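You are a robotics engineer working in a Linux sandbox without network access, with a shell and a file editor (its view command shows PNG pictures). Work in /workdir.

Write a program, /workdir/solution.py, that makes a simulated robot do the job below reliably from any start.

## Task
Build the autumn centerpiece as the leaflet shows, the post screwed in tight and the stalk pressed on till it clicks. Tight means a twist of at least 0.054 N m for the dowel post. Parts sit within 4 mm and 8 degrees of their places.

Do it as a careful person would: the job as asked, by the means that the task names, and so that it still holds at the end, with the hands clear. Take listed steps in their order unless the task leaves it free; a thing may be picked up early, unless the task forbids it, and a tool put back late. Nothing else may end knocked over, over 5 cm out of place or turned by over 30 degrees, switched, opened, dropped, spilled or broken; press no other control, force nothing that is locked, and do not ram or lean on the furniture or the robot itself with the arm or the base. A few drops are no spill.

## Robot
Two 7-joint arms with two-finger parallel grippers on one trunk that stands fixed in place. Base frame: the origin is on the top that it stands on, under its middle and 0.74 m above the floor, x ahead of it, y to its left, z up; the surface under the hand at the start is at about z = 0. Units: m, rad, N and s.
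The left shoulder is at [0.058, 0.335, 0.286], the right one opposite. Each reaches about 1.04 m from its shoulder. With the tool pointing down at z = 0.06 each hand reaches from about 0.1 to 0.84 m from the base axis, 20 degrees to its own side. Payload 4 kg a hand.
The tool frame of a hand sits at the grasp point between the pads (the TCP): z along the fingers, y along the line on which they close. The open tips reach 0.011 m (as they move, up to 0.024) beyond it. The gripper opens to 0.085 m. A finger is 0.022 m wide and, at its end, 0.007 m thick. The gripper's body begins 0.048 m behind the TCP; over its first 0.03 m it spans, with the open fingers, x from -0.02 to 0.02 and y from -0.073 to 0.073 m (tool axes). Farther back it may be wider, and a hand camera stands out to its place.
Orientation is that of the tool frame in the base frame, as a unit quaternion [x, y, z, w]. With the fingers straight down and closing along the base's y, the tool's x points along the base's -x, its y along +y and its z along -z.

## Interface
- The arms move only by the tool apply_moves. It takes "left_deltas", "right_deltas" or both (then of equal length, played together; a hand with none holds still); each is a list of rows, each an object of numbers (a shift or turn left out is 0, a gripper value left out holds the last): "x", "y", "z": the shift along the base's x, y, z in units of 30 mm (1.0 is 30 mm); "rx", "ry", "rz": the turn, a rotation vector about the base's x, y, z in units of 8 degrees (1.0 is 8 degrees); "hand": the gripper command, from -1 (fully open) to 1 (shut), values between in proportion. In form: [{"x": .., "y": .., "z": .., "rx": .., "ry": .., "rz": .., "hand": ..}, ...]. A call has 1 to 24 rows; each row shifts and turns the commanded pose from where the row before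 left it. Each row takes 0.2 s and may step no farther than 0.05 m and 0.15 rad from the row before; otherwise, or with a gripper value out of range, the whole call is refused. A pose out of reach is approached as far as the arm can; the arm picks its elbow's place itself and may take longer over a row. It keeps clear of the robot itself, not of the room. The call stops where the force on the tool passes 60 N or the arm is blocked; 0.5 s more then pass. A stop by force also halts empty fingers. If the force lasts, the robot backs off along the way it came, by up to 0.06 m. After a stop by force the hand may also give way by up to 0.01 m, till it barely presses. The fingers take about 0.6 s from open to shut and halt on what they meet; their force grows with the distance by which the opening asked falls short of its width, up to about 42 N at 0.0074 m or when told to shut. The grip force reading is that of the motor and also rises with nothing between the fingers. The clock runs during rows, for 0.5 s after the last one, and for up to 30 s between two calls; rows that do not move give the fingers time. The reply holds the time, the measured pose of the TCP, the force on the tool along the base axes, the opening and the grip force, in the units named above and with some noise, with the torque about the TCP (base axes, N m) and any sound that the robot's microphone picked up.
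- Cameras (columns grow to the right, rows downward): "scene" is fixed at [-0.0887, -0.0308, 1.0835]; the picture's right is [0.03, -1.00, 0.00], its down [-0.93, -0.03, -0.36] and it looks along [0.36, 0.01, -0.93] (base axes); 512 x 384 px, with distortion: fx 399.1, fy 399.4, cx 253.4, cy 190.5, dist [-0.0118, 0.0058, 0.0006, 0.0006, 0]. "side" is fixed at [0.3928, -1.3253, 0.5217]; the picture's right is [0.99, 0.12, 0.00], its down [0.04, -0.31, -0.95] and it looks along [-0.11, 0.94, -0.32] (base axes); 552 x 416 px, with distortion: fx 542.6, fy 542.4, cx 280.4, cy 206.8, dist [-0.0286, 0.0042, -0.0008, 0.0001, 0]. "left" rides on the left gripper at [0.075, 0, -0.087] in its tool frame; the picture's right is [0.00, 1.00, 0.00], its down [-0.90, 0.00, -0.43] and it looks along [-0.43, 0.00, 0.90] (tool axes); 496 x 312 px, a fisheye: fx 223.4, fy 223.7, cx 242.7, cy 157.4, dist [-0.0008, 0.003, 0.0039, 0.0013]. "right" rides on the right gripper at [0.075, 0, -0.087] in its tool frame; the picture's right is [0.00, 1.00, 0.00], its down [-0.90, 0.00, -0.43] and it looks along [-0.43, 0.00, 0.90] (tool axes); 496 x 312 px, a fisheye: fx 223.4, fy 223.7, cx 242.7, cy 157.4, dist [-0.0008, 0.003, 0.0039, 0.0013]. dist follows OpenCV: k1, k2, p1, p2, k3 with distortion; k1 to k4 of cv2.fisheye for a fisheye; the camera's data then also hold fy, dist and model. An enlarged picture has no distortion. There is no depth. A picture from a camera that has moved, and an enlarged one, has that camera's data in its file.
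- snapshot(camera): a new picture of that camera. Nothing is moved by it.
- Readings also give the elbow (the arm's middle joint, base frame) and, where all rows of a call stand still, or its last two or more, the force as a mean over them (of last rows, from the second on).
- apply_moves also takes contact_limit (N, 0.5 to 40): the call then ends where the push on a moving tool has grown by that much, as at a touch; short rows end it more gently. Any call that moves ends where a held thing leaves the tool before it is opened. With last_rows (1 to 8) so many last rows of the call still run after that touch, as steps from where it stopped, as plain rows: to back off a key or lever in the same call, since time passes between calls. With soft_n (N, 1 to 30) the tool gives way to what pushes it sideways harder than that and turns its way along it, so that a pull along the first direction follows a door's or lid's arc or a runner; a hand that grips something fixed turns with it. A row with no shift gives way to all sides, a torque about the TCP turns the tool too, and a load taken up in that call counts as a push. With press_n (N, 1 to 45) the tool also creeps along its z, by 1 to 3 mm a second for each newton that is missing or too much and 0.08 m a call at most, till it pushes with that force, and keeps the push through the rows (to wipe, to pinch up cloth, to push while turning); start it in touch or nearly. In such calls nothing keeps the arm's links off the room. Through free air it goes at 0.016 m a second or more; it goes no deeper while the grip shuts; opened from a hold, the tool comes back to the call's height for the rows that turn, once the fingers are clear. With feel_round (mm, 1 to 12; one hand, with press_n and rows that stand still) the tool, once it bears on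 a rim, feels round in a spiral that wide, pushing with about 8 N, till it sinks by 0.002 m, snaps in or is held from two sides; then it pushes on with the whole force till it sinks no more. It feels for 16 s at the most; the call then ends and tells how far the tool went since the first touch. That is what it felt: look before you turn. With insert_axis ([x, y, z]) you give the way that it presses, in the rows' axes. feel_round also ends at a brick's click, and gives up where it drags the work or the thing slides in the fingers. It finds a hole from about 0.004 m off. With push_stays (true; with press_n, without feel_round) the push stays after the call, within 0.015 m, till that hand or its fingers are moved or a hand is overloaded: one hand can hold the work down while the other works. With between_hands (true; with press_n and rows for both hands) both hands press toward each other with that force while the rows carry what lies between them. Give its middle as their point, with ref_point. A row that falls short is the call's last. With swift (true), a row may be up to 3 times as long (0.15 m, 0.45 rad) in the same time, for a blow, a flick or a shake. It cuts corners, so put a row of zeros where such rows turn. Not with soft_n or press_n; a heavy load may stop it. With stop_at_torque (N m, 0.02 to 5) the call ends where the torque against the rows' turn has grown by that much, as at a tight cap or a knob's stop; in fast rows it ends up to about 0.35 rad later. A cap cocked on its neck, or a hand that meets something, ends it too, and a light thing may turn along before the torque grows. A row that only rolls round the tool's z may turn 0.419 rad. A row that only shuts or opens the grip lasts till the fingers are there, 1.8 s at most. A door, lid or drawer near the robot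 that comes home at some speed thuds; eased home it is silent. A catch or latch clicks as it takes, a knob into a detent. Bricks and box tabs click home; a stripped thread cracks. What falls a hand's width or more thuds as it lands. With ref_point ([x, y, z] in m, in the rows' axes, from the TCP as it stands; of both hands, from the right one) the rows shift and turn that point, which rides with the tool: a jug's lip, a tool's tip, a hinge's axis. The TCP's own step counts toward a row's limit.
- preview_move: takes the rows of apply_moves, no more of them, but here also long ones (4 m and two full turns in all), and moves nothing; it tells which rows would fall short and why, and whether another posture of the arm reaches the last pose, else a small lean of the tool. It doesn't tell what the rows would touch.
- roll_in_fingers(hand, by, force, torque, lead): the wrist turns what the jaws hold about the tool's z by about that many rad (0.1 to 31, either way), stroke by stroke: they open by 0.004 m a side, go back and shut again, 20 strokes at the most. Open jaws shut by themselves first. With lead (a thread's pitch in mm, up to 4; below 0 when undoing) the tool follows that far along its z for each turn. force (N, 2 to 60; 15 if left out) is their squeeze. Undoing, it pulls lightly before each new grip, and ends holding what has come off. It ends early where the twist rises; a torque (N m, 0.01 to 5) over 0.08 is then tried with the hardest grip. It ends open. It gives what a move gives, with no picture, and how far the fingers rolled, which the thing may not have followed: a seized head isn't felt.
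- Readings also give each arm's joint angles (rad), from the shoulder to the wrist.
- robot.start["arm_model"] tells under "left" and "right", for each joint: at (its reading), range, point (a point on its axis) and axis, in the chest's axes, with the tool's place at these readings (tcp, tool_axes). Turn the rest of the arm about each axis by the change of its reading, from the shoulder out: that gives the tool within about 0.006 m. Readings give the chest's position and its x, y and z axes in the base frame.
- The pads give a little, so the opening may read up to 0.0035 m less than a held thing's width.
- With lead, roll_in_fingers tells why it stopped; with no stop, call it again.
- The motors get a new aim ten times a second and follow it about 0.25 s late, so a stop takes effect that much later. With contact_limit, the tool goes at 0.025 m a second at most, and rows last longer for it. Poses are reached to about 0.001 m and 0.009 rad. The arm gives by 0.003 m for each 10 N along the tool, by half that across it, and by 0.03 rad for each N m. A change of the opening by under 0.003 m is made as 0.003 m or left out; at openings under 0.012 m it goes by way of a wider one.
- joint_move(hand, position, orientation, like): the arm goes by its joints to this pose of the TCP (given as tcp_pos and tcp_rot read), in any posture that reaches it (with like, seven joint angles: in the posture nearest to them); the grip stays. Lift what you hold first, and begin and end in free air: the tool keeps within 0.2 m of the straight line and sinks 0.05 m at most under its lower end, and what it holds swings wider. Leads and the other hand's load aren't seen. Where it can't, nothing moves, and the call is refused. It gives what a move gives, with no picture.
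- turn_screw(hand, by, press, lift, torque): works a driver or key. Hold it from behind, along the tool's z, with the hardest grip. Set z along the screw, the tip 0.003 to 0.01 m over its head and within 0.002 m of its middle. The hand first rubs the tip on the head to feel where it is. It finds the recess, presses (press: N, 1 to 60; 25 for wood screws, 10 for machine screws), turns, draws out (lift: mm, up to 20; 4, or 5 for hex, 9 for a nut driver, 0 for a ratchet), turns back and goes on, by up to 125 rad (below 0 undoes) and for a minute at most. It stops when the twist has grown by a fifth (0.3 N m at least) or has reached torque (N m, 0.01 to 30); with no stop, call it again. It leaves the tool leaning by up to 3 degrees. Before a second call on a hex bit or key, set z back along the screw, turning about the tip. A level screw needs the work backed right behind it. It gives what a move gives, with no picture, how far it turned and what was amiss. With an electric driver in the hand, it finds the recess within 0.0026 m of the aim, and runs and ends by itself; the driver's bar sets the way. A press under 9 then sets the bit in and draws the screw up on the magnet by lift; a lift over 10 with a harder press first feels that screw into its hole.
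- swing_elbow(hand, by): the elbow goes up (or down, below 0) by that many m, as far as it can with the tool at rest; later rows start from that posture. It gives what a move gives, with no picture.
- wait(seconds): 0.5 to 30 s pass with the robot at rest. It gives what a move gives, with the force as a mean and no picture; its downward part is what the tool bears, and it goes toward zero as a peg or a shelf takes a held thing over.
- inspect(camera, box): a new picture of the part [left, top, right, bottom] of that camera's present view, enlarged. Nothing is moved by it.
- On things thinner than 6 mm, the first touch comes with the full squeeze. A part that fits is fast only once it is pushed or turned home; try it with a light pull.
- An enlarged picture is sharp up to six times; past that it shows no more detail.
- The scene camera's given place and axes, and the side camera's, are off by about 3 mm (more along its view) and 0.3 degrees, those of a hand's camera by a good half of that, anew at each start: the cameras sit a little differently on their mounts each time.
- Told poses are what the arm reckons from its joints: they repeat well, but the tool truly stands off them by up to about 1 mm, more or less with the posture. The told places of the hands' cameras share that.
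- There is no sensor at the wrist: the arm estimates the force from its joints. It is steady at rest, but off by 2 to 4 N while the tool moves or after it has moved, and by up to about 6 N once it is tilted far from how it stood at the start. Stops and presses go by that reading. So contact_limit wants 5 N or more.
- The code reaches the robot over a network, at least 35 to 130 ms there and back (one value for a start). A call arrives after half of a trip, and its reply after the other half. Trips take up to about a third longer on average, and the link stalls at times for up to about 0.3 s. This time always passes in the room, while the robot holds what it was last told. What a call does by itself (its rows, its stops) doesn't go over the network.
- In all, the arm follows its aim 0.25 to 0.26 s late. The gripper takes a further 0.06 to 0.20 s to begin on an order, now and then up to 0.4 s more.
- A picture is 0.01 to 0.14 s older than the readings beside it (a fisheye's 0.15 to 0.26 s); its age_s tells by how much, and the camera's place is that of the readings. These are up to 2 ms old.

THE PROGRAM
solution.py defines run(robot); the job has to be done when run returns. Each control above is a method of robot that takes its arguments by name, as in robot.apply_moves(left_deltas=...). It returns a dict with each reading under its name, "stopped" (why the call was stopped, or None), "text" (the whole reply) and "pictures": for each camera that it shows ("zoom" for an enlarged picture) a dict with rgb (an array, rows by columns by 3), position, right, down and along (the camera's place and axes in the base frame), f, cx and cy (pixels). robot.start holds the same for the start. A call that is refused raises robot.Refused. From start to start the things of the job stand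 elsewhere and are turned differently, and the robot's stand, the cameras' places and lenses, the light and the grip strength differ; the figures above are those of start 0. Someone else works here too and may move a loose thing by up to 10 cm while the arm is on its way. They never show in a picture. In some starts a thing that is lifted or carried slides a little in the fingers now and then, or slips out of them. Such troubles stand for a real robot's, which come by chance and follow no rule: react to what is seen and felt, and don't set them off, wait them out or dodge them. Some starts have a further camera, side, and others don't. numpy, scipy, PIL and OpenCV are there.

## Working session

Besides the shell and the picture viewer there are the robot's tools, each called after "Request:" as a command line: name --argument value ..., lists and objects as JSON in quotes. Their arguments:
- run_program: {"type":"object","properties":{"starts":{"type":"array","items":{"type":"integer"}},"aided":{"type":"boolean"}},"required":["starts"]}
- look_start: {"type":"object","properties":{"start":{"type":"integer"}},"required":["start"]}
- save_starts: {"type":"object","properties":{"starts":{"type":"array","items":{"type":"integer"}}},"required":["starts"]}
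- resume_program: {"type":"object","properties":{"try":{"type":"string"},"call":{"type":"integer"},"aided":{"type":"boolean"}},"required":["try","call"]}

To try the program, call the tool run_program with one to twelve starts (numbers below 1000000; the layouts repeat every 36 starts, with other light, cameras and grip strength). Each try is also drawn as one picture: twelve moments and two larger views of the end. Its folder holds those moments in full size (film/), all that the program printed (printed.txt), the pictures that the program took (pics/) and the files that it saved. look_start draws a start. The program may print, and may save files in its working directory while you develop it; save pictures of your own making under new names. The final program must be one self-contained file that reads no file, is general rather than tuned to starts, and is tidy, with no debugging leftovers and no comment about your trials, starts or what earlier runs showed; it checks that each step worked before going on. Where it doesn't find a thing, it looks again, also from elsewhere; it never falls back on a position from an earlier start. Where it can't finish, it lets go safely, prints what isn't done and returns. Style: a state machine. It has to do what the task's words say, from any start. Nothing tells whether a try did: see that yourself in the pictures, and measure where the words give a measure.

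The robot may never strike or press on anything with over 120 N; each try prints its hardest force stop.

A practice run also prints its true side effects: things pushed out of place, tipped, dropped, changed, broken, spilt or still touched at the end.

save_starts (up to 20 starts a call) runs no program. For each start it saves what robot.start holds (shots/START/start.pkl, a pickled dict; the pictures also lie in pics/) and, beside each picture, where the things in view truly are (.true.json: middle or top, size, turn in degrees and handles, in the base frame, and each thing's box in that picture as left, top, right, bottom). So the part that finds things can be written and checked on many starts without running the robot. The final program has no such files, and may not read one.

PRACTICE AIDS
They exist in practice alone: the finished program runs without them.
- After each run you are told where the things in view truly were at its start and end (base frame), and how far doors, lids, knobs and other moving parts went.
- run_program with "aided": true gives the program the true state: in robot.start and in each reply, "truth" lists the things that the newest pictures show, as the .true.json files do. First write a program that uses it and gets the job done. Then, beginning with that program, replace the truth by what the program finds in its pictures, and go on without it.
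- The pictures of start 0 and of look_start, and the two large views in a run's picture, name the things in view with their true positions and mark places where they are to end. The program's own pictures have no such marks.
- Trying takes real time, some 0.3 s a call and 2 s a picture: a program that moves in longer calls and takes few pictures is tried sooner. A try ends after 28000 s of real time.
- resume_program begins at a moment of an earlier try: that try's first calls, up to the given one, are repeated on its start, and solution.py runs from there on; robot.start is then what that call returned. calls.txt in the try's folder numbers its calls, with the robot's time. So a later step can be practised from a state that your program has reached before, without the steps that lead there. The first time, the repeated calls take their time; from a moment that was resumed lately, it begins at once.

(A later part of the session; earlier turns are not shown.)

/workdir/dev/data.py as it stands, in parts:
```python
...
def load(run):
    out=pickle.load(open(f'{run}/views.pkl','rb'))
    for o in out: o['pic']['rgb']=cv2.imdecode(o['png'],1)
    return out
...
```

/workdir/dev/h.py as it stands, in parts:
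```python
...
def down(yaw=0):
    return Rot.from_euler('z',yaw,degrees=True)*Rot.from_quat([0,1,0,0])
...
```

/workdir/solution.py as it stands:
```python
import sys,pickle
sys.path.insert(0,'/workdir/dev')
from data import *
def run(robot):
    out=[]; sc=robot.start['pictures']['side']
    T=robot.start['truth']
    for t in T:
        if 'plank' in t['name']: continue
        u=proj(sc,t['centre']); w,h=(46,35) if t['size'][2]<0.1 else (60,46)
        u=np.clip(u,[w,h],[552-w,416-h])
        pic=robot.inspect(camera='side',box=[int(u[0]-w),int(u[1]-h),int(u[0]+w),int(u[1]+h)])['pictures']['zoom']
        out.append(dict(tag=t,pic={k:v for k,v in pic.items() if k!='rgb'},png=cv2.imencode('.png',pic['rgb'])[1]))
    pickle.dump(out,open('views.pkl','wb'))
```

View /workdir/m.png

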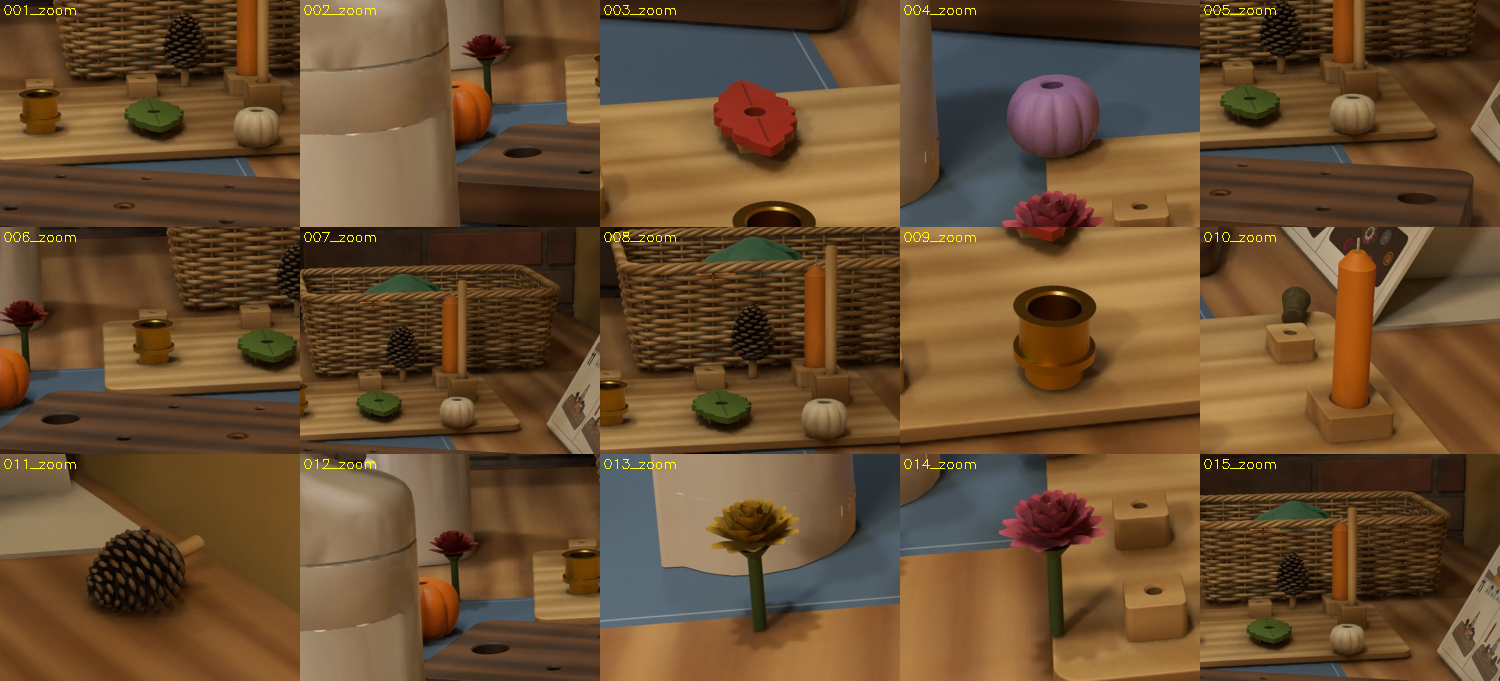

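```bash
mkdir -p /workdir/src && cd /workdir/src && cat > a_geo.py <<'E'
"""Builds the autumn centerpiece of the leaflet with a two-armed robot.

Lengths are metres in the base frame; tables of dimensions are written in millimetres.
"""
from dataclasses import dataclass, field

import cv2
import numpy as np
from scipy import ndimage
from scipy.optimize import least_squares
from scipy.spatial.transform import Rotation

MM = 0.001
DEG = np.pi / 180
UP = np.array([0.0, 0.0, 1.0])


# ---------------------------------------------------------------- geometry

def unit(v):
    v = np.asarray(v, float)
    return v / np.maximum(np.linalg.norm(v, axis=-1, keepdims=True), 1e-12)


def wrap(angle):
    return (angle + np.pi) % (2 * np.pi) - np.pi


def spin(rotation_vector):
    return Rotation.from_rotvec(rotation_vector).as_matrix()


def rotvec(matrix):
    return Rotation.from_matrix(matrix).as_rotvec()


def heading(angle):
    return np.stack([np.cos(angle), np.sin(angle), np.zeros_like(angle)], -1)


def leaning(axis):
    """The smallest turn that takes the vertical to this axis."""
    side = np.cross(UP, axis)
    if np.linalg.norm(side) < 1e-9:
        side = np.array([1.0, 0.0, 0.0])
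    return spin(unit(side) * np.arccos(np.clip(axis[2], -1, 1)))


def tool_axes(yaw, tilt=0.0):
    """Fingers down. A tilt above 0 swings them toward the azimuth yaw, which lowers the camera."""
    return spin(np.multiply.outer(yaw, UP)) @ spin([0, -tilt, 0]) @ np.diag([-1.0, 1.0, -1.0])


def yaw_of(axes):
    return np.arctan2(-axes[..., 0, 1], axes[..., 1, 1])


class Pose:
    """A place and three axes (as columns)."""

    def __init__(self, p, axes=np.eye(3)):
        self.p, self.axes = np.array(p, float), np.array(axes, float)

    @property
    def axis(self):
        return self.axes[:, 2]

    def out(self, local):
        return self.p + np.asarray(local) @ self.axes.T

    def into(self, point):
        return (np.asarray(point) - self.p) @ self.axes

    def __matmul__(self, other):
        return Pose(self.out(other.p), self.axes @ other.axes)

    def inverse(self):
        return Pose(-self.p @ self.axes, self.axes.T)

    def shifted(self, by):
        return Pose(self.p + by, self.axes)

    def raised(self, by):
        return self.shifted(by * UP)

    def toward(self, other, share):
        turn = spin(share * rotvec(other.axes @ self.axes.T))
        return Pose(self.p + share * (other.p - self.p), turn @ self.axes)


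class Trouble(Exception):
    """A step did not work."""
E
cat > b_kit.py <<'E'


# ---------------------------------------------------------------- the kit

@dataclass
class Kind:
    """A sort of part. Its frame has the origin at its foot and z along its axis."""
    name: str
    outline: np.ndarray          # (height, radius) from foot to top
    width: float                 # between the pads
    grip_at: float               # height of the grip
    grip_depth: float            # of that point behind the fingertips
    tilts: tuple                 # of the hand against the part's axis, best first
    enters: float = 0.0          # how deep it sits in its hole
    blade: np.ndarray = None     # a leaf's (distance from the hole, half width)

    @property
    def height(self):
        return self.outline[-1, 0]

    @property
    def radius(self):
        return self.outline[:, 1].max()


def kind(name, outline, width, grip_at, grip_depth, tilts, enters=0, blade=None):
    return Kind(name, np.array(outline, float) * MM, width * MM, grip_at * MM, grip_depth * MM,
                tuple(t * DEG for t in tilts), enters * MM,
                None if blade is None else np.array(blade, float) * MM)


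def pumpkin(name, radius, height, tilts):
    angles = np.linspace(-1.36, 1.36, 15)
    z = np.sign(angles) * abs(np.sin(angles)) ** 0.74
    outline = np.c_[height / 2 * (1 + z / z[-1]), radius * np.cos(angles) ** 0.74]
    return kind(name, outline, 2 * radius, height / 2, 8, tilts)


def leaf(name, length, width):
    blade = np.array([(0, 1), (0.26, 0.93), (0.54, 0.72), (0.75, 0.42), (0.87, 0.3), (1, 0)])
    return kind(name, [(0, length / 2), (5, length / 2)], width, 2.5, 4, (-24, -22, 34, 38, 44),
                blade=blade * [length / 2, width / 2])


def dahlia(name):
    outline = [(0, 3), (38, 3), (42, 5), (45, 17), (48, 20.5), (54, 18), (59, 12), (62, 5)]
    return kind(name, outline, 41, 50, 8, (20, 30, 10, 40, 0, 48, -15, -30, -45), enters=20)


ALL_TILTS = (20, 30, 10, 40, 0, 46, -15, -30, -40, -46)
POST = kind('post', [(0, 3), (10, 3), (10.1, 5), (137, 5), (138, 4)], 10, 124, 14, (0,), enters=10)
LARGE_LEAF = leaf('large leaf', 92, 48)
SMALL_LEAF = leaf('small leaf', 78, 40)
ORANGE = pumpkin('orange pumpkin', 29, 42, (-24, 32, 38, -20, 44))
LILAC = pumpkin('lilac pumpkin', 24, 35, (20, 30, 10, 40, 0, -10, -20, -30, 46, -40))
CREAM = pumpkin('cream pumpkin', 19, 28, ALL_TILTS)
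STALK = kind('stalk', [(0, 10.3), (4, 10.2), (21, 7), (30.5, 7.5)], 17, 14, 8, ALL_TILTS, enters=11)
CONE = kind('cone', [(0, 4), (17, 4), (17.1, 9), (21, 17), (28, 20.5), (40, 19), (55, 13), (65, 6), (69, 2)],
            41, 32, 8, (30, 20, 40, 10, 0, 46, -15, -30, -40), enters=17)
HOLDER = kind('holder', [(0, 11.4), (0.7, 12), (10, 12), (10.1, 17), (14, 17), (14.1, 14.5), (28, 14.5),
                         (31, 17), (32, 17)], 34, 24, 8, ALL_TILTS, enters=10)
RED, YELLOW, PINK = dahlia('red dahlia'), dahlia('yellow dahlia'), dahlia('pink dahlia')
CANDLE = kind('candle', [(0, 10.5), (95, 10.5), (102, 5), (102.1, 0.7), (108, 0.7)], 21, 78, 10, ALL_TILTS,
              enters=18)

PLANK_SIZE = np.array([320, 130, 31]) * MM
PLANK_TOP = PLANK_SIZE[2]
# In the plank's frame, y points to its back. Each hole: x, y, radius at the mouth.
HOLES = {name: np.array(hole) * MM for name, hole in {
    'post': (0, 15, 4.25),
    'cone left': (-72, 32, 5.0), 'cone right': (72, 32, 5.0),
    'holder left': (-127.5, 0, 13.0), 'holder right': (127.5, 0, 13.0),
    'dahlia left': (-60, -40, 4.25), 'dahlia middle': (0, -46.5, 4.25), 'dahlia right': (60, -40, 4.25),
}.items()}


@dataclass(eq=False)
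class Part:
    kind: Kind
    pose: Pose

    @property
    def middle(self):
        return self.pose.out([0, 0, self.kind.height / 2])
E
cat > d_room.py <<'E'


# ---------------------------------------------------------------- room for the hand

def fingertip(width):
    """How far the fingertips reach beyond the TCP at an opening."""
    return (24.3 - 57.15 * (1 - np.cos(np.arcsin((width / MM / 2 - 5) / 57.15)))) * MM


def bar(start, end, radius):
    """Balls (x, y, z, radius) along a line."""
    count = int(np.linalg.norm(np.subtract(end, start)) / max(radius, 7)) + 2
    return np.c_[np.linspace(start, end, count), np.full(count, radius)]


def hand_balls(width):
    """The gripper with its camera and wrist as balls in the tool frame."""
    y, z = width / MM / 2, fingertip(width) / MM
    knuckle = (55 + 0.18 * y, -63 - 0.56 * y)
    half = [bar((-11, y, z), (11, y, z), 0), bar((-11, y + 7, z), (11, y + 7, z), 0)]
    for x in (-11, 0, 11):
        half += [bar((x, y, z), (x, y, z - 38), 0), bar((x, y + 12.5, z - 6), (x, y + 12.5, z - 40), 0),
                 bar((x * 0.64, y + 7, z - 43), (x * 0.64, y + 25, z - 50), 7),
                 bar((x * 0.64, y + 25, z - 50), (x * 0.64, *knuckle), 7),
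                 bar((x * 1.23, y + 7, z - 43), (x * 1.23, 12.7, -77), 6)]
    half += [bar((0, *knuckle), (0, 30, -90), 12)]
    across = [(0, -60, 8, 12), (0, -78, 22, 20), (-10, -98, 14, 20), (10, -98, 14, 20),   # palm
              (-48, -88, 12, 5), (-37, -88, 12, 5), (-48, -101, 12, 5), (-48, -114, 12, 5),
              (68, -95, 18, 4), (77, -91, 18, 4), (85, -88, 18, 4), (90, -96, 18, 4),     # camera
              (94, -104, 18, 4), (72, -106, 18, 6), (60, -113, 12, 4), (49, -118, 12, 4), (40, -124, 12, 4),
              (47, -152, 36, 10), (67, -152, 36, 10)]
    half += [bar((x, 0, z), (x, reach, z), radius) for x, z, reach, radius in across]
    rim = [(32 * np.cos(a), 32 * np.sin(a), -108, 6) for a in np.linspace(0, np.pi, 13)]
    half = np.vstack(half + [rim])
    wrist = bar((0, 0, -140), (0, 0, -310), 42)
    return np.vstack([half, half[half[:, 1] > 0] * [1, -1, 1, 1], wrist]) * MM


def part_balls(part):
    """A part as balls, in the frame that its pose is given in."""
    kind = part.kind
    if kind.blade is not None:
        reach = kind.radius - kind.width / 4
        local = [(x, y, kind.height / 2, 0.006) for x in np.linspace(-reach, reach, 5)
                 for y in (-kind.width / 2, kind.width / 2)]
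    else:
        heights = np.linspace(0, kind.height, 8)
        local = [(0, 0, z, np.interp(z, *kind.outline.T)) for z in heights]
    local = np.array(local)
    return np.c_[part.pose.out(local[:, :3]), local[:, 3]]


def prism(middle, top, radius=0.0, half=(0.0, 0.0), yaw=0.0):
    """An upright obstacle: a rectangle grown by a radius, solid from its top down."""
    return [middle[0], middle[1], yaw, half[0], half[1], radius, top]


def part_prisms(part):
    kind, pose = part.kind, part.pose
    lean = np.hypot(*pose.axis[:2])
    if kind.blade is not None:
        along = pose.axes[:, 0]
        return [prism(pose.p, part.middle[2] + kind.height / 2 + lean * kind.radius, kind.width / 2,
                      (kind.radius - kind.width / 2, 0), np.arctan2(along[1], along[0]))]
    if lean < 0.1:
        z, r = kind.outline.T if pose.axis[2] > 0 else (kind.height - kind.outline[::-1, 0], kind.outline[::-1, 1])
        foot = part.middle[2] - kind.height / 2
        return [prism(part.middle, foot + z[r >= share * kind.radius].max() + gap, share * kind.radius)
                for share, gap in ((1.0, 0.004), (0.7, 0.002), (0.3, 0.0))]
    edges = np.linspace(0, kind.height, 5)
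    prisms = []
    for low, high in zip(edges, edges[1:]):
        radius = np.interp(np.linspace(low, high, 9), *kind.outline.T).max()
        middle, flat = pose.out([0, 0, (low + high) / 2]), radius * abs(pose.axis[2])
        top = middle[2] + radius * lean + (high - low) / 2 * abs(pose.axis[2])
        prisms.append(prism(middle, top, flat, ((high - low) / 2 * lean, radius - flat),
                            np.arctan2(pose.axis[1], pose.axis[0])))
    return prisms


def placed_balls(balls, places, axes):
    """Balls of the tool frame at many poses: (pose, ball, 3) and their radii."""
    return places[:, None] + np.einsum('nij,kj->nki', axes, balls[:, :3]), balls[:, 3]


def beside(points, obstacle):
    """Level distance of points from a prism's side."""
    x, y, yaw, half_x, half_y, radius, _ = obstacle
    dx, dy = points[..., 0] - x, points[..., 1] - y
    along = abs(dx * np.cos(yaw) + dy * np.sin(yaw)) - half_x
    across = abs(dy * np.cos(yaw) - dx * np.sin(yaw)) - half_y
    inside = np.minimum(np.maximum(along, across), 0)
    return np.hypot(np.maximum(along, 0), np.maximum(across, 0)) + inside - radius


def clearances(points, radii, prisms):
    """(pose, prism): the gap between the balls of each pose and each prism."""
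    gaps = np.full((len(points), len(prisms)), 0.05)
    lowest = (points[..., 2] - radii).min(0)
    for i, obstacle in enumerate(prisms):
        low = lowest < obstacle[-1] + 0.03
        if low.any():
            side, above = beside(points[:, low], obstacle), points[:, low, 2] - obstacle[-1]
            gap = np.hypot(np.maximum(side, 0), np.maximum(above, 0)) + np.minimum(np.maximum(side, above), 0)
            gaps[:, i] = np.minimum((gap - radii[low]).min(1), 0.05)
    return gaps


def rise_needed(points, radii, prisms, margin):
    """For each pose, how far it must rise (or may sink, below 0) to clear every prism by a margin."""
    rise = np.full(len(points), -1.0)
    for obstacle in prisms:
        near = beside(points, obstacle) < radii + margin
        rise = np.maximum(rise, np.where(near, obstacle[-1] + margin + radii - points[..., 2], -1).max(1))
    return rise


TRAY_TOP = 0.009
TRAY_HALF = np.array([0.139, 0.110])
# Furnishings, from the middle of the tray that they stand on: x, y, half side, top.
TRAY_BLOCKS = {'left': [(96, -2, 14, 31), (96, 70, 18, 26), (-2, 70, 13, 26), (-94, 70, 13, 26)],
               'right': [(95, -50, 18, 26), (92, 45, 13, 26), (-98, 0, 13, 26), (-98, -75, 13, 26)]}
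TRAY_RISERS = {'left': (-4, -41), 'right': (-3, 59)}


@dataclass
class Room:
    """What the hands have to keep clear of."""
    trays: dict = field(default_factory=dict)     # side: pose of its middle
    plank: Pose = None
    leaflet_y: float = None
    loose: list = field(default_factory=list)
    built: list = field(default_factory=list)

    def furniture(self):
        prisms = [prism((0, 0), 0, 5.0), prism((0, 0), 0.09, 0.055), prism((0.04, 0), 0.11, 0, (0.04, 0.033)),
                  prism((0.059, 0.335), 0.28, 0.05), prism((0.059, -0.335), 0.28, 0.05)]
        for side, tray in self.trays.items():
            yaw = np.arctan2(tray.axes[1, 0], tray.axes[0, 0])
            prisms.append(prism(tray.p, TRAY_TOP, 0.008, TRAY_HALF - 0.008, yaw))
            prisms += [prism(tray.out([x * MM, y * MM, 0]), top * MM, 0, (half * MM, half * MM), yaw)
                       for x, y, half, top in TRAY_BLOCKS[side]]
        if 'left' in self.trays:
            x, y, _ = self.trays['left'].p
            prisms.append(prism((x + 0.095, y + 0.27), 0.115, 0.02, (0.165, 0.105)))      # basket
            prisms.append(prism((x + 0.48, 0), 1.0, 0, (0.1, 2.0)))                        # wall
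            if self.leaflet_y is not None:
                for step in np.arange(0.0, 0.18, 0.0225):
                    prisms.append(prism((x + 0.268 + step, self.leaflet_y), 0.035 + 1.42 * step, 0, (0.1, 0.215)))
        if self.plank is not None:
            yaw = np.arctan2(self.plank.axes[1, 0], self.plank.axes[0, 0])
            prisms.append(prism(self.plank.p, PLANK_TOP, 0.012, PLANK_SIZE[:2] / 2 - 0.012, yaw))
        return prisms

    def obstacles(self, without=None):
        prisms = self.furniture()
        for part in self.loose + self.built:
            if part is not without:
                prisms += part_prisms(part)
        return np.array(prisms)

    def under_shelf(self, points, radii):
        """For each pose, whether the hand comes near the shelf on the left wall."""
        edge = self.trays['left'].p[1] + 0.31 if 'left' in self.trays else 0.46
        return ((points[..., 1] + radii > edge) & (points[..., 2] + radii > 0.39)).any(1)
E
cat > e_arm.py <<'E'


# ---------------------------------------------------------------- the arms

OPEN = 0.085
UPPER_ARM, FOREARM, WRIST = 0.4208, 0.3144, 0.3095


def rows_between(start, poses):
    rows = []
    for pose in poses:
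        step = np.r_[(pose.p - start.p) / 0.03, rotvec(pose.axes @ start.axes.T) / (8 * DEG)]
        rows.append(dict(zip(('x', 'y', 'z', 'rx', 'ry', 'rz'), map(float, step))))
        start = pose
    return rows


def straight(start, end, step=0.045):
    count = max(np.linalg.norm(end.p - start.p) / step,
                np.linalg.norm(rotvec(end.axes @ start.axes.T)) / 0.14, 1)
    count = int(np.ceil(count))
    return [start.toward(end, (i + 1) / count) for i in range(count)]


class Arm:
    """One arm: its readings, the pose last asked of it, and what it holds."""

    def __init__(self, robot, side):
        self.robot, self.side = robot, side
        self.sign = 1 if side == 'left' else -1
        self.shoulder = np.array([0.059, 0.335 * self.sign, 0.286])
        self.other = None
        self.load = None             # the held part, with its pose in the tool frame
        self.read(robot.start)
        self.aim = self.pose

    def read(self, reply):
        def reading(name):
            return np.array(reply[f'{self.side}_{name}'], float)
        self.pose = Pose(reading('tcp_pos'), Rotation.from_quat(reading('tcp_rot')).as_matrix())
        self.joints, self.force = reading('joint angles'), reading('wrist_force')
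        self.width = float(reading('grip_width'))

    def call(self, control, **arguments):
        """Runs a control. After a stop the robot takes the measured poses for its aims."""
        reply = getattr(self.robot, control)(**arguments)
        for arm in (self, self.other):
            arm.read(reply)
            if reply['stopped']:
                arm.aim = arm.pose
        return reply

    def play(self, poses, opening=None, **options):
        """Runs through the poses, one a row. Returns the last reply."""
        rows = rows_between(self.aim, poses)
        if opening is not None:
            rows[0]['hand'] = float(np.clip(1 - 2 * opening / OPEN, -1, 1))
        for first in range(0, len(rows), 24):
            self.aim = poses[min(first + 24, len(poses)) - 1]
            reply = self.call('apply_moves', **{f'{self.side}_deltas': rows[first:first + 24]}, **options)
            if reply['stopped']:
                break
        return reply

    def slide(self, target, step=0.045, **options):
        return self.play(straight(self.aim, target, step) + [target], **options)

    def set_fingers(self, opening):
        row = {'hand': float(np.clip(1 - 2 * opening / OPEN, -1, 1))}
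        return self.call('apply_moves', **{f'{self.side}_deltas': [row]})

    def balls(self):
        hand = hand_balls(min(max(self.width, 0), OPEN))
        return hand if self.load is None else np.vstack([hand, part_balls(self.load)])

    def posture(self, places, axes):
        """With the elbow up: the wrist's distance, its bend, and the hand's twist from the last joint's stop."""
        fingers = axes[..., 2]
        reach = places - WRIST * fingers - self.shoulder
        distance = np.linalg.norm(reach, axis=-1)
        ahead = unit(reach)
        upward = unit(UP - ahead * ahead[..., 2:])
        cosine = np.clip((FOREARM ** 2 + distance ** 2 - UPPER_ARM ** 2) / (2 * FOREARM * distance), -1, 1)
        forearm = ahead * cosine[..., None] - upward * np.sqrt(1 - cosine ** 2)[..., None]
        hinge = unit(np.cross(forearm, fingers))
        twist = np.arctan2((hinge * axes[..., 0]).sum(-1), (hinge * axes[..., 1]).sum(-1))
        bend = np.arccos(np.clip((forearm * fingers).sum(-1), -1, 1))
        return distance, bend, (-self.sign * twist) % (2 * np.pi)

    def strain(self, places, axes):
        """A cost that grows toward the limits of the arm's reach, and is infinite beyond them."""
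        distance, bend, twist = self.posture(places, axes)
        margin = np.min([(distance - 0.255) / 0.04, (0.715 - distance) / 0.04, (2.1 - bend) / 0.2,
                         (bend - 0.15) / 0.2, (twist - 0.1) / 0.25, (5.95 - twist) / 0.25], axis=0)
        return np.where(margin > 0, np.exp(-2 * np.maximum(margin, 0)), np.inf)

    def swing(self, start, end, twist=None):
        """Poses from start to end round the shoulder, turning the way that the last joint allows."""
        def polar(pose):
            x, y, z = pose.p - self.shoulder
            return np.array([np.hypot(x, y), np.arctan2(y, x), z])
        if twist is None:
            twist = self.posture(start.p, start.axes)[2]
        first, last = polar(start), polar(end)
        yaw = yaw_of(start.axes)
        expected = last[1] - first[1] + self.sign * (self.posture(end.p, end.axes)[2] - twist)
        turn = expected + wrap(yaw_of(end.axes) - yaw - expected)
        lean = spin(-yaw * UP) @ start.axes
        relean = rotvec(spin(-(yaw + turn) * UP) @ end.axes @ lean.T)
        length = np.linalg.norm((last - first) * [1, max(first[0], last[0]), 1])
        count = int(np.ceil(max(length / 0.047, (abs(turn) + np.linalg.norm(relean)) / 0.145, 1)))
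        poses = []
        for share in np.arange(1, count + 1) / count:
            radius, azimuth, height = first + share * (last - first)
            poses.append(Pose(self.shoulder + radius * heading(azimuth) + height * UP,
                              spin((yaw + share * turn) * UP) @ spin(share * relean) @ lean))
        return poses

    def route(self, start, end, room, balls, twist=None):
        """Straight up, across clear of everything, and straight down."""
        across = [start] + self.swing(start, end, twist)
        places = np.array([pose.p for pose in across])
        points, radii = placed_balls(balls, places, np.array([pose.axes for pose in across]))
        obstacles = room.obstacles()
        level = (places[:, 2] + rise_needed(points, radii, obstacles[obstacles[:, -1] < 0.27], 0.022)).max()
        above_start, above_end = (pose.raised(max(level - pose.p[2], 0)) for pose in (start, end))
        poses = straight(start, above_start) + [above_start] if level > start.p[2] else []
        poses += self.swing(above_start, above_end, twist) + [above_end]
        return poses + (straight(above_end, end) + [end] if level > end.p[2] else [])

    def route_from_here(self, end, room):
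        return self.route(self.aim, end, room, self.balls(), np.pi - self.joints[6])

    def reaches(self, poses):
        """Asks the robot whether the arm can follow these poses from where it is."""
        picks = sorted(set(np.linspace(len(poses) - 1, 0, 24).round().astype(int)))
        rows = rows_between(self.aim, [poses[i] for i in picks])
        try:
            return 'fall short' not in self.robot.preview_move(**{f'{self.side}_deltas': rows})['text']
        except self.robot.Refused:
            return False

    def travel(self, end, room, opening=None):
        reply = self.play(self.route_from_here(end, room), opening)
        if reply['stopped']:
            raise Trouble(f"the {self.side} arm was stopped on its way: {reply['stopped']}")
        self.expect_at(end)

    def expect_at(self, pose):
        off = np.linalg.norm(self.pose.p - pose.p) + 0.1 * np.linalg.norm(rotvec(self.pose.axes @ pose.axes.T))
        if off > 0.008:
            self.aim = self.pose
            raise Trouble(f'the {self.side} arm fell short by {off:.3f} m')
E
cat > f_plan.py <<'E'


# ---------------------------------------------------------------- choosing a grip

@dataclass
class Plan:
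    pick: Pose        # of the tool
    place: Pose
    opening: float    # of the fingers on the way down
    cost: float


def nearby(prisms, point, reach=0.3):
    return prisms[[beside(point, obstacle) < reach for obstacle in prisms]]


def crowding(arm, room, balls, places, axes, prisms):
    """For each pose, a cost for narrow gaps and strained postures; infinite where the hand doesn't fit."""
    cost = arm.strain(places, axes) + arm.strain(places + 0.1 * UP, axes)
    able = np.isfinite(cost)
    if able.any():
        points, radii = placed_balls(balls, places[able], axes[able])
        gaps = clearances(points, radii, prisms)
        blocked = (gaps.min(1) < 0.0005) | room.under_shelf(points + 0.1 * UP, radii)
        cost[able] += np.where(blocked, np.inf, 3 * np.exp(-np.maximum(gaps, 0) / 0.004).sum(1))
    return cost


def grip_in_part(kind, yaws, tilt):
    """Tool places and axes in a part's frame."""
    axes = tool_axes(yaws, tilt)
    return kind.grip_at * UP - axes[..., 2] * (fingertip(kind.width) - kind.grip_depth), axes


def grip_yaws(kind):
    return np.array([0, np.pi]) if kind.blade is not None else np.arange(0, 360, 7.5) * DEG


def drop_height(kind, tilt):
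    """How far over its seat a part must be let go, for the fingers to clear what it rests on."""
    lowest = kind.grip_at - kind.grip_depth * np.cos(tilt) - 0.011 * abs(np.sin(tilt))
    floor = 0 if kind is STALK else kind.enters
    return max(0.0, floor + 0.002 - lowest)


def place_options(arm, room, kind, seat, tilt, balls=None):
    """Tool poses that bring a part, gripped at this tilt, to its seat, with their costs."""
    places, axes = grip_in_part(kind, grip_yaws(kind), tilt)
    places, axes = seat.out(places) + drop_height(kind, tilt) * UP, seat.axes @ axes
    balls = np.vstack([hand_balls(kind.width), hand_balls(min(kind.width + 0.008, OPEN))])
    cost = crowding(arm, room, balls, places, axes, nearby(room.obstacles(), seat.p))
    return [(cost[i], Pose(places[i], axes[i])) for i in np.argsort(cost) if np.isfinite(cost[i])]


def pick_options(arm, room, part, tilt):
    """Tool poses and openings that take hold of a part at this tilt, with their costs."""
    kind = part.kind
    places, axes = grip_in_part(kind, grip_yaws(kind), tilt)
    places, axes = part.pose.out(places), part.pose.axes @ axes
    roll = abs(axes[:, 2, 1])
    able = (roll < 0.27) & (axes[:, 2, 2] < -0.5)
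    places, axes, roll = places[able], axes[able], roll[able]
    prisms = nearby(room.obstacles(without=part), part.middle)
    options = []
    for spare, price in ((0.016, 0.0), (0.009, 0.5), (0.005, 1.5)):
        opening = min(max(kind.width, 2 * kind.radius * (kind.blade is None)) + spare, OPEN)
        balls = np.vstack([hand_balls(opening), hand_balls(kind.width)[:20]])
        cost = crowding(arm, room, balls, places, axes, prisms) + price + 4 * roll
        options += [(cost[i], Pose(places[i], axes[i]), opening) for i in np.flatnonzero(np.isfinite(cost))]
    return sorted(options, key=lambda option: option[0])


def distinct(options, count):
    """The cheapest options that differ in their direction."""
    kept = []
    for option in options:
        if len(kept) < count and all(option[1].axes[:, 1] @ other[1].axes[:, 1] < 0.9 for other in kept):
            kept.append(option)
    return kept


def plans(arm, room, part, seat):
    """Ways to take a part to its seat in one grip, best first."""
    found = []
    for rank, tilt in enumerate(part.kind.tilts):
        picks = distinct(pick_options(arm, room, part, tilt), 4)
        places = distinct(place_options(arm, room, part.kind, seat, tilt), 4) if picks else []
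        for pick_cost, pick, opening in picks:
            for place_cost, place in places:
                twists = [arm.posture(pose.p, pose.axes)[2] for pose in (pick, place)]
                cost = pick_cost + place_cost + 0.3 * rank + 0.03 * abs(twists[0] - twists[1])
                found.append(Plan(pick, place, opening, cost))
    return sorted(found, key=lambda plan: plan.cost)
E
cd /workdir; cat > dev/build.py <<'E'
import glob,sys
# build.py [extra files appended]  -> solution.py and dev/sol.py (library copy without extras)
src=''.join(open(f).read() for f in sorted(glob.glob('/workdir/src/*.py')))
open('/workdir/dev/sol.py','w').write(src)
open('/workdir/solution.py','w').write(src+''.join('\n\n'+open(f).read() for f in sys.argv[1:]))
E
cat > dev/truth.py <<'E'
from sol import *
import json,glob
NAMES={'dowel post':POST,'large wooden leaf':LARGE_LEAF,'small wooden leaf':SMALL_LEAF,'orange wooden pumpkin':ORANGE,'lilac wooden pumpkin':LILAC,'cream wooden pumpkin':CREAM,'pegged pine cone':CONE,'candle holder':HOLDER,'red silk dahlia':RED,'yellow silk dahlia':YELLOW,'pink silk dahlia':PINK,'dinner candle':CANDLE}
def things(n):
    out={}
    for f in glob.glob(f'/workdir/shots/{n%36}/pics/*.true.json'):
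        for t in json.load(open(f))['things']: out[(t['name'],tuple(t['centre']))]=t
    return list(out.values())
def part_of(t):
    k=NAMES[t['name']]; ax=spin(t['yaw']*DEG*UP)
    if t['tilt'] not in (0,180): ax=ax@spin([0,t['tilt']*DEG,0])
    return Part(k,Pose(np.array(t['centre'])-ax[:,2]*k.height/2,ax))
def room_of(n):
    T=things(n); room=Room()
    post=[t for t in T if t['name']=='dowel post'][0]; off=np.array(post['centre'])-[0.445,0.28,0]; off[2]=0
    room.trays={'left':Pose(np.array([0.349,0.282,0])+off),'right':Pose(np.array([0.35,-0.33,0])+off)}
    room.leaflet_y=off[1]-(0.14 if n==0 else 0.0)
    for t in T:
        if t['name']=='centerpiece plank': room.plank=Pose([*t['centre'][:2],0],spin(t['yaw']*DEG*UP))
        elif t['name'] in NAMES: room.loose.append(part_of(t))
    return room
E
python3 dev/build.py; cat > dev/t1.py <<'E'
from truth import *
import pickle,time,sys
class Fake:
    def __init__(s,n): s.start=pickle.load(open(f'/workdir/shots/{n}/start.pkl','rb'))
def seat_at(room,name,z): return room.plank@Pose([*HOLES[name][:2],z])
print(len(hand_balls(0.04)))
for n in map(int,sys.argv[1:]):
    room=room_of(n); rb=Fake(n); arms={s:Arm(rb,s) for s in ('left','right')}
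    if n==0:
        for a in arms.values(): print(a.posture(a.pose.p,a.pose.axes),np.pi-a.joints[6])
    z=PLANK_TOP; steps=[(POST,'post',z-POST.enters)]
    for k in (LARGE_LEAF,ORANGE,SMALL_LEAF,LILAC,CREAM): steps.append((k,'post',z)); z+=k.height
    steps+=[(CONE,'cone left',.014),(CONE,'cone right',.014),(HOLDER,'holder left',.021),(HOLDER,'holder right',.021),(YELLOW,'dahlia middle',.011),(RED,'dahlia left',.011),(PINK,'dahlia right',.011),(CANDLE,'holder left',.035),(CANDLE,'holder right',.035)]
    line=[];t0=time.time()
    for k,h,z in steps:
        seat=seat_at(room,h,z); c=[p for p in room.loose if p.kind is k]
        if not c: line.append('%s missing'%k.name); continue
        c.sort(key=lambda p:p.middle[1]); 
        part=c[-1] if len(c)>1 and seat.p[1]>room.plank.p[1]+(room.plank.axes@[0,HOLES[h][1],0])[1] else c[0]
        a=arms['left' if part.middle[1]>(room.trays['left'].p[1]+room.trays['right'].p[1])/2 else 'right']
        P=plans(a,room,part,seat)
        if not P: P=plans(a.other or arms['left' if a.side=='right' else 'right'],room,part,seat); tag='!other'
        else: tag=''
        if P:
            t=np.degrees(np.arcsin(-P[0].place.axes[2,0])); line.append('%s%s %.0f/%.1f'%(k.name[:4],tag,t,P[0].cost))
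        else: line.append('%s NONE'%k.name)
        room.loose.remove(part); room.built.append(Part(k,seat))
        if k is CREAM: room.built.append(Part(STALK,seat.raised(.028)))
    print(n,'%.1fs'%(time.time()-t0),' | '.join(line))
E
cd dev; python3 t1.py 0 1 2 3 4 5 6 7 8 9 10 11
```

```text
378
(np.float64(0.5443230870040853), np.float64(1.2724433484393927), np.float64(0.26195949496003085)) 0.638592653589793
(np.float64(0.538138021329101), np.float64(1.3815497872829283), np.float64(0.4343535640618405)) 0.6495926535897931
0 5.6s post -0/0.0 | larg -24/3.7 | oran 38/1.7 | smal -24/2.9 | lila 30/2.0 | crea 20/4.1 | cone 10/2.2 | cone 10/1.9 | holder NONE | hold 20/1.8 | yell 20/0.2 | red  20/0.2 | pink 30/0.5 | cand 20/0.0 | cand 20/0.0
1 7.7s post -0/0.0 | larg -24/3.7 | oran 38/3.5 | smal -24/3.4 | lila 30/2.1 | crea 20/2.1 | cone -0/3.2 | cone 20/2.0 | hold 20/1.7 | hold 20/1.7 | yell 30/0.5 | red  20/0.7 | pink 20/0.1 | cand 20/0.0 | cand 20/0.0
2 5.8s post -0/0.0 | larg -24/3.8 | oran 38/1.6 | smal -24/3.5 | lila 30/1.9 | crea -0/2.9 | cone 20/1.7 | cone 20/1.7 | hold 20/1.8 | hold 46/9.6 | yell 30/1.1 | red  30/0.8 | pink 30/1.2 | cand 20/0.0 | cand 20/0.0
3 4.8s post -0/0.0 | larg -24/3.8 | oran -24/1.3 | smal -24/2.8 | lila 30/2.0 | crea 10/2.5 | cone 20/1.6 | cone 10/2.2 | hold 20/1.7 | hold 20/1.9 | yell 30/1.1 | red  20/0.2 | pink 20/0.1 | cand 20/0.0 | cand 20/0.0
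4 3.5s post -0/0.0 | larg 38/4.9 | oran 38/1.8 | smal 34/6.5 | lila 30/2.3 | crea -0/2.5 | cone 30/1.9 | cone 20/1.9 | hold 20/2.2 | hold 20/1.8 | yell 20/1.0 | red  30/1.1 | pink 20/2.3 | cand 20/0.0 | cand 20/0.0
5 3.7s post -0/0.0 | larg -24/4.1 | oran 38/1.7 | smal -24/2.9 | lila 30/2.3 | crea 10/2.6 | cone 20/2.0 | cone 30/1.7 | holder NONE | hold 40/8.7 | yell 30/0.9 | red  20/0.6 | pink 30/1.3 | cand 20/0.0 | cand 20/0.0
6 4.0s post -0/0.0 | larg -24/4.6 | oran -24/1.4 | smal 34/3.7 | lila 30/2.5 | crea 10/2.6 | cone 20/1.9 | cone 20/1.7 | hold 10/1.8 | hold 20/1.9 | yell 30/0.4 | red  20/0.2 | pink 30/0.7 | cand 20/0.0 | cand 20/0.0
7 4.0s post -0/0.0 | larg -24/3.7 | oran 38/1.7 | smal -24/2.8 | lila 20/1.9 | crea 30/4.3 | cone 20/1.9 | cone 30/1.8 | hold 30/2.7 | hold 20/1.7 | yell 30/0.9 | red  20/0.1 | pink 30/0.5 | cand 20/0.0 | cand 20/0.0
8 4.2s post -0/0.0 | larg 34/5.7 | oran 38/1.8 | smal -24/3.2 | lila 30/2.5 | crea 10/2.6 | cone 20/1.9 | cone 20/1.6 | hold 20/1.9 | hold 20/1.7 | yell 30/1.0 | red  20/0.8 | pink 20/0.6 | cand 20/0.0 | cand 20/0.0
9 4.4s post -0/0.0 | larg -24/4.1 | oran -24/1.1 | smal -24/3.0 | lila 30/2.4 | crea 10/2.6 | cone 30/2.1 | cone 20/2.1 | hold 20/1.7 | hold 20/1.7 | yell 20/0.1 | red  10/2.0 | pink 20/0.1 | cand 20/0.0 | cand 20/0.0
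10 3.8s post -0/0.0 | larg -24/4.8 | oran -24/1.4 | smal -24/4.1 | lila 30/1.8 | crea 10/2.6 | cone 20/1.8 | cone 10/2.3 | hold 20/1.7 | hold 20/2.6 | yell 20/0.1 | red  20/0.2 | pink 40/1.2 | cand 20/0.0 | cand 20/0.0
11 3.5s post -0/0.0 | larg -24/4.8 | oran 38/1.7 | smal -24/2.8 | lila 30/2.1 | crea 10/2.6 | cone 10/3.0 | cone 20/1.6 | hold 30/3.9 | hold -46/8.6 | yell 20/0.9 | red  30/2.1 | pink 30/0.5 | cand 20/0.0 | cand 20/0.0
```

```bash
cd /workdir; cat > dev/lab.py <<'E'
# experiment helpers (appended to the library for practice runs)
import pickle,sys
NAMES={'dowel post':POST,'large wooden leaf':LARGE_LEAF,'small wooden leaf':SMALL_LEAF,'orange wooden pumpkin':ORANGE,'lilac wooden pumpkin':LILAC,'cream wooden pumpkin':CREAM,'pegged pine cone':CONE,'candle holder':HOLDER,'red silk dahlia':RED,'yellow silk dahlia':YELLOW,'pink silk dahlia':PINK,'dinner candle':CANDLE}
LOG=None
def log(*a):
    global LOG
    LOG=LOG or open('log.txt','w'); print(*a,file=LOG,flush=True)
np.set_printoptions(precision=4,suppress=True,linewidth=200)
def part_of(t):
    k=NAMES[t['name']]; ax=spin(t['yaw']*DEG*UP)
    if t['tilt'] not in (0,180): ax=ax@spin([0,t['tilt']*DEG,0])
    return Part(k,Pose(np.array(t['centre'])-ax[:,2]*k.height/2,ax))
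def true_room(T,post=None):
    room=Room()
    off=np.array(post or [t for t in T if t['name']=='dowel post'][0]['centre'])-[0.445,0.28,0]; off[2]=0
    room.trays={'left':Pose(np.array([0.349,0.282,0])+off),'right':Pose(np.array([0.35,-0.33,0])+off)}
    room.leaflet_y=off[1]
    for t in T:
        if t['name']=='centerpiece plank': room.plank=Pose([*t['centre'][:2],0],spin(t['yaw']*DEG*UP))
        elif t['name'] in NAMES: room.loose.append(part_of(t))
    return room
MOUNT=Pose(np.array([75,0,-87])*MM,np.array([[0,1,0],[-0.9027,0,-0.4302],[-0.4302,0,0.9027]]).T)
def fishbox(P,X,half):
    v=(P@MOUNT).into(X); r=np.hypot(v[0],v[1]); th=np.arctan2(r,v[2])
    u=np.array([242.7,157.4])+223.4*th*v[:2]/max(r,1e-9); s=min(150,max(42,223.4*half/np.linalg.norm(v)))
    u=np.clip(u,s,[496-s,312-s])
    return [int(u[0]-s),int(u[1]-s),int(u[0]+s),int(u[1]+s)]
VIEWS=[]
def shot(arm,X,half,tag,**extra):
    z=arm.robot.inspect(camera=arm.side,box=fishbox(arm.pose,X,half)); pic=z['pictures']['zoom']
    VIEWS.append(dict(tag=tag,side=arm.side,pic={k:v for k,v in pic.items() if k!='rgb'},png=cv2.imencode('.png',pic['rgb'])[1],truth=z.get('truth'),tool=(arm.pose.p,arm.pose.axes),width=arm.width,**extra))
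    pickle.dump(VIEWS,open('views.pkl','wb'))
    return z
def show(arm,tag,r=None,ref=None):
    log(f"{tag:22s}",'t=%.1f'%r['clock'] if r else '','off',np.round((arm.pose.p-(ref or arm.aim).p)*1000,1),'rot',np.round(rotvec(arm.pose.axes@(ref or arm.aim).axes.T)/DEG,2),'F',arm.force,'w=%.4f'%arm.width,(r or {}).get('stopped') or '', extra_text(r) if r else '')
def extra_text(r):
    keys=('clock','left_','right_','chest')
    return ' / '.join(l for l in r['text'].split('\n') if l.strip() and not l.startswith(keys))[:500]
def make_arms(robot):
    L,R=Arm(robot,'left'),Arm(robot,'right'); L.other,R.other=R,L; return L,R
def park(arm,room):
    y=room.trays[arm.side].p[1]+0.15*arm.sign
    arm.travel(Pose([0.33,y,0.27],tool_axes(arm.sign*90*DEG)),room)
def eye_pose(X,az,el,dist,off=10):
    tilt=(90-el+off-25.48)*DEG; ax=tool_axes(az*DEG,tilt)
    d=heading(np.array(az*DEG))*np.cos(el*DEG)-UP*np.sin(el*DEG)
    return Pose(np.array(X)-dist*d-ax@MOUNT.p,ax)
E
cat > dev/exp1.py <<'E'
def run(robot):
    L,R=make_arms(robot); room=true_room(robot.start['truth'])
    log([p.kind.name for p in room.loose])
    post=[p for p in room.loose if p.kind is POST][0]
    seat=room.plank@Pose([*HOLES['post'][:2],PLANK_TOP-POST.enters])
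    plan=plans(L,room,post,seat)[0]
    L.travel(plan.pick.raised(0.04),room,plan.opening); show(L,'hover')
    shot(L,post.pose.out([0,0,0.12]),0.04,'pre')
    r=L.slide(plan.pick,0.015); show(L,'down',r)
    r=L.set_fingers(0); show(L,'closed',r)
    room.loose.remove(post); L.load=Part(POST,L.pose.inverse()@post.pose)
    r=L.slide(plan.pick.raised(0.04),0.01); show(L,'lift',r)
    L.travel(plan.place.raised(0.025),room); show(L,'over')
    mouth=seat.p+POST.enters*UP
    shot(L,mouth+0.01*UP,0.03,'own')
    R.travel(eye_pose(mouth,80,35,0.2,15),room)
    shot(R,mouth+0.015*UP,0.03,'other')
    r=L.slide(plan.place.raised(0.012),0.01); show(L,'near',r)
    shot(R,mouth+0.015*UP,0.03,'other')
    r=L.slide(plan.place.raised(-0.003),0.003,contact_limit=6); show(L,'touch',r,plan.place)
    shot(R,mouth+0.015*UP,0.03,'other')
    shot(L,mouth+0.01*UP,0.03,'own')
    r=L.call('apply_moves',left_deltas=[{}]*3,press_n=8,feel_round=4); show(L,'feel',r,plan.place); L.aim=L.pose
    shot(R,mouth+0.015*UP,0.03,'other')
    for i in range(3):
        r=L.call('roll_in_fingers',hand='left',by=20,force=15,torque=0.07,lead=1.0); show(L,'roll',r,plan.place); L.aim=L.pose
        log(r['text'])
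        shot(R,mouth+0.015*UP,0.03,'other')
        if r['stopped'] or 'tight' in r['text'] or 'twist' in r['text']: break
    r=L.set_fingers(0.03)
    r=L.slide(L.pose.raised(0.06)); show(L,'up',r)
    shot(R,mouth+0.06*UP,0.09,'other')
E
python3 dev/build.py dev/lab.py dev/exp1.py
```

```text
(no output)
```

Request:
run_program --starts '[3]' --aided true

```text
start 3: the program crashed; ended at 25 s after 10 calls; force stops 0; side effects: cp post is still touched; picture: runs/010_start3/film.png
truly, at the start (base frame, m): centerpiece plank middle [0.305, -0.094, 0.016], turned 4.0 degrees; large wooden leaf middle [0.345, 0.191, 0.021], turned -90.0 degrees; orange wooden pumpkin middle [0.258, 0.16, 0.03], turned -90.0 degrees; small wooden leaf middle [0.347, -0.321, 0.021], turned -90.0 degrees; lilac wooden pumpkin middle [0.227, -0.298, 0.027], turned 27.0 degrees; cream wooden pumpkin middle [0.377, 0.076, 0.014], turned -75.0 degrees; candle holder middle [0.086, 0.132, 0.016], turned -153.0 degrees; dinner candle middle [0.445, 0.302, 0.063], turned -90.0 degrees; pegged pine cone middle [0.381, 0.305, 0.044], turned -27.0 degrees; candle holder middle [0.396, -0.465, 0.025], turned -16.0 degrees; dinner candle middle [0.445, -0.43, 0.063], turned -90.0 degrees; pegged pine cone middle [0.435, -0.299, 0.044], turned -12.0 degrees; red silk dahlia middle [0.255, 0.302, 0.04], turned -90.0 degrees; yellow silk dahlia middle [0.113, -0.424, 0.031], turned -71.0 degrees; pink silk dahlia middle [0.241, -0.486, 0.04], turned 100.0 degrees; dowel post middle [0.445, 0.23, 0.078], turned -90.0 degrees
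truly, at the end (base frame, m): centerpiece plank middle [0.305, -0.094, 0.016], turned 4.0 degrees; large wooden leaf middle [0.345, 0.191, 0.021], turned -90.0 degrees; orange wooden pumpkin middle [0.258, 0.16, 0.03], turned -90.0 degrees; small wooden leaf middle [0.347, -0.321, 0.021], turned -90.0 degrees; lilac wooden pumpkin middle [0.227, -0.298, 0.027], turned 27.0 degrees; cream wooden pumpkin middle [0.377, 0.076, 0.014], turned -75.0 degrees; candle holder middle [0.086, 0.132, 0.016], turned -153.0 degrees; dinner candle middle [0.445, 0.302, 0.063], turned -90.0 degrees; pegged pine cone middle [0.381, 0.305, 0.044], turned -27.0 degrees; candle holder middle [0.396, -0.465, 0.025], turned -16.0 degrees; dinner candle middle [0.445, -0.43, 0.063], turned -90.0 degrees; pegged pine cone middle [0.435, -0.299, 0.044], turned -12.0 degrees; red silk dahlia middle [0.255, 0.302, 0.04], turned -90.0 degrees; yellow silk dahlia middle [0.113, -0.424, 0.031], turned -71.0 degrees; pink silk dahlia middle [0.241, -0.486, 0.04], turned 100.0 degrees; dowel post middle [0.304, -0.079, 0.115], turned -124.0 degrees
Traceback (most recent call last):
  File "solution.py", line 654, in run
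    R.travel(eye_pose(mouth,80,35,0.2,15),room)
    ~~~~~~~~^^^^^^^^^^^^^^^^^^^^^^^^^^^^^^^^^^^
  File "solution.py", line 488, in travel
    self.expect_at(end)
    ~~~~~~~~~~~~~~^^^^^
  File "solution.py", line 494, in expect_at
    raise Trouble(f'the {self.side} arm fell short by {off:.3f} m')
<run_path>.Trouble: the right arm fell short by 0.016 m
```

View /workdir/m.png

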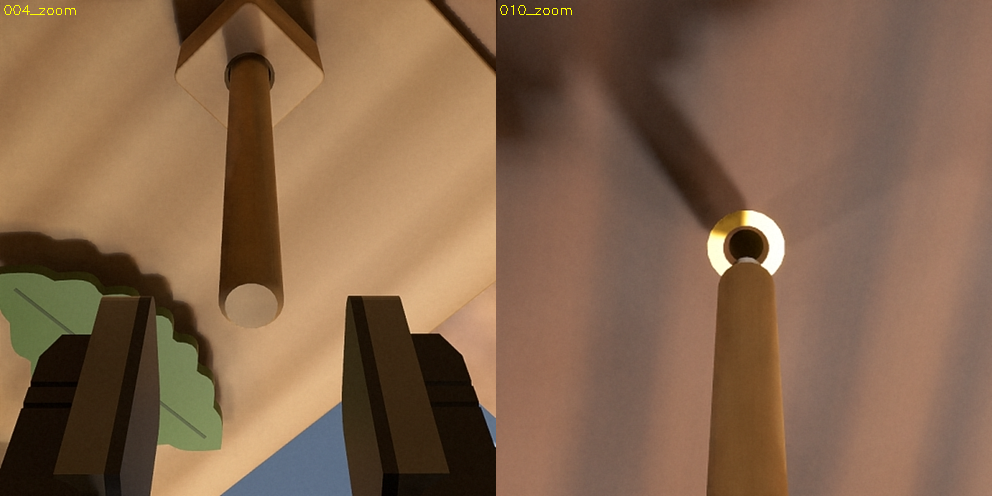

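```bash
cd /workdir; python3 - <<'E'
s=open('dev/exp1.py').read()
s=s.replace("    R.travel(eye_pose(mouth,80,35,0.2,15),room)\n","""    for az in (100,110,90,120,70):
        P=eye_pose(mouth,az,33,0.24,-8)
        if R.reaches(R.route_from_here(P,room)): break
    log('eye',az,P.p)
    try: R.travel(P,room)
    except Trouble as e: log(e)
""")
open('dev/exp1.py','w').write(s)
E
python3 dev/build.py dev/lab.py dev/exp1.py
```

```text
(no output)
```

Request:
run_program --starts '[3]' --aided true

```text
start 3: the program ran to its end; ended at 132 s after 26 calls; force stops 0; side effects: none; picture: runs/011_start3/film.png
truly, at the start (base frame, m): centerpiece plank middle [0.305, -0.094, 0.016], turned 4.0 degrees; large wooden leaf middle [0.345, 0.191, 0.021], turned -90.0 degrees; orange wooden pumpkin middle [0.258, 0.16, 0.03], turned -90.0 degrees; small wooden leaf middle [0.347, -0.321, 0.021], turned -90.0 degrees; lilac wooden pumpkin middle [0.227, -0.298, 0.027], turned 27.0 degrees; cream wooden pumpkin middle [0.377, 0.076, 0.014], turned -75.0 degrees; candle holder middle [0.086, 0.132, 0.016], turned -153.0 degrees; dinner candle middle [0.445, 0.302, 0.063], turned -90.0 degrees; pegged pine cone middle [0.381, 0.305, 0.044], turned -27.0 degrees; candle holder middle [0.396, -0.465, 0.025], turned -16.0 degrees; dinner candle middle [0.445, -0.43, 0.063], turned -90.0 degrees; pegged pine cone middle [0.435, -0.299, 0.044], turned -12.0 degrees; red silk dahlia middle [0.255, 0.302, 0.04], turned -90.0 degrees; yellow silk dahlia middle [0.113, -0.424, 0.031], turned -71.0 degrees; pink silk dahlia middle [0.241, -0.486, 0.04], turned 100.0 degrees; dowel post middle [0.445, 0.23, 0.078], turned -90.0 degrees
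truly, at the end (base frame, m): centerpiece plank middle [0.306, -0.088, 0.016], turned 4.0 degrees; large wooden leaf middle [0.345, 0.191, 0.021], turned -90.0 degrees; orange wooden pumpkin middle [0.258, 0.16, 0.03], turned -90.0 degrees; small wooden leaf middle [0.347, -0.321, 0.021], turned -90.0 degrees; lilac wooden pumpkin middle [0.227, -0.298, 0.027], turned 27.0 degrees; cream wooden pumpkin middle [0.377, 0.076, 0.014], turned -75.0 degrees; candle holder middle [0.086, 0.132, 0.016], turned -153.0 degrees; dinner candle middle [0.445, 0.302, 0.063], turned -90.0 degrees; pegged pine cone middle [0.381, 0.305, 0.044], turned -27.0 degrees; candle holder middle [0.396, -0.465, 0.025], turned -16.0 degrees; dinner candle middle [0.445, -0.43, 0.063], turned -90.0 degrees; pegged pine cone middle [0.435, -0.299, 0.044], turned -12.0 degrees; red silk dahlia middle [0.255, 0.302, 0.04], turned -90.0 degrees; yellow silk dahlia middle [0.113, -0.424, 0.031], turned -71.0 degrees; pink silk dahlia middle [0.241, -0.486, 0.04], turned 100.0 degrees; dowel post middle [0.305, -0.073, 0.09], turned -117.0 degrees
```

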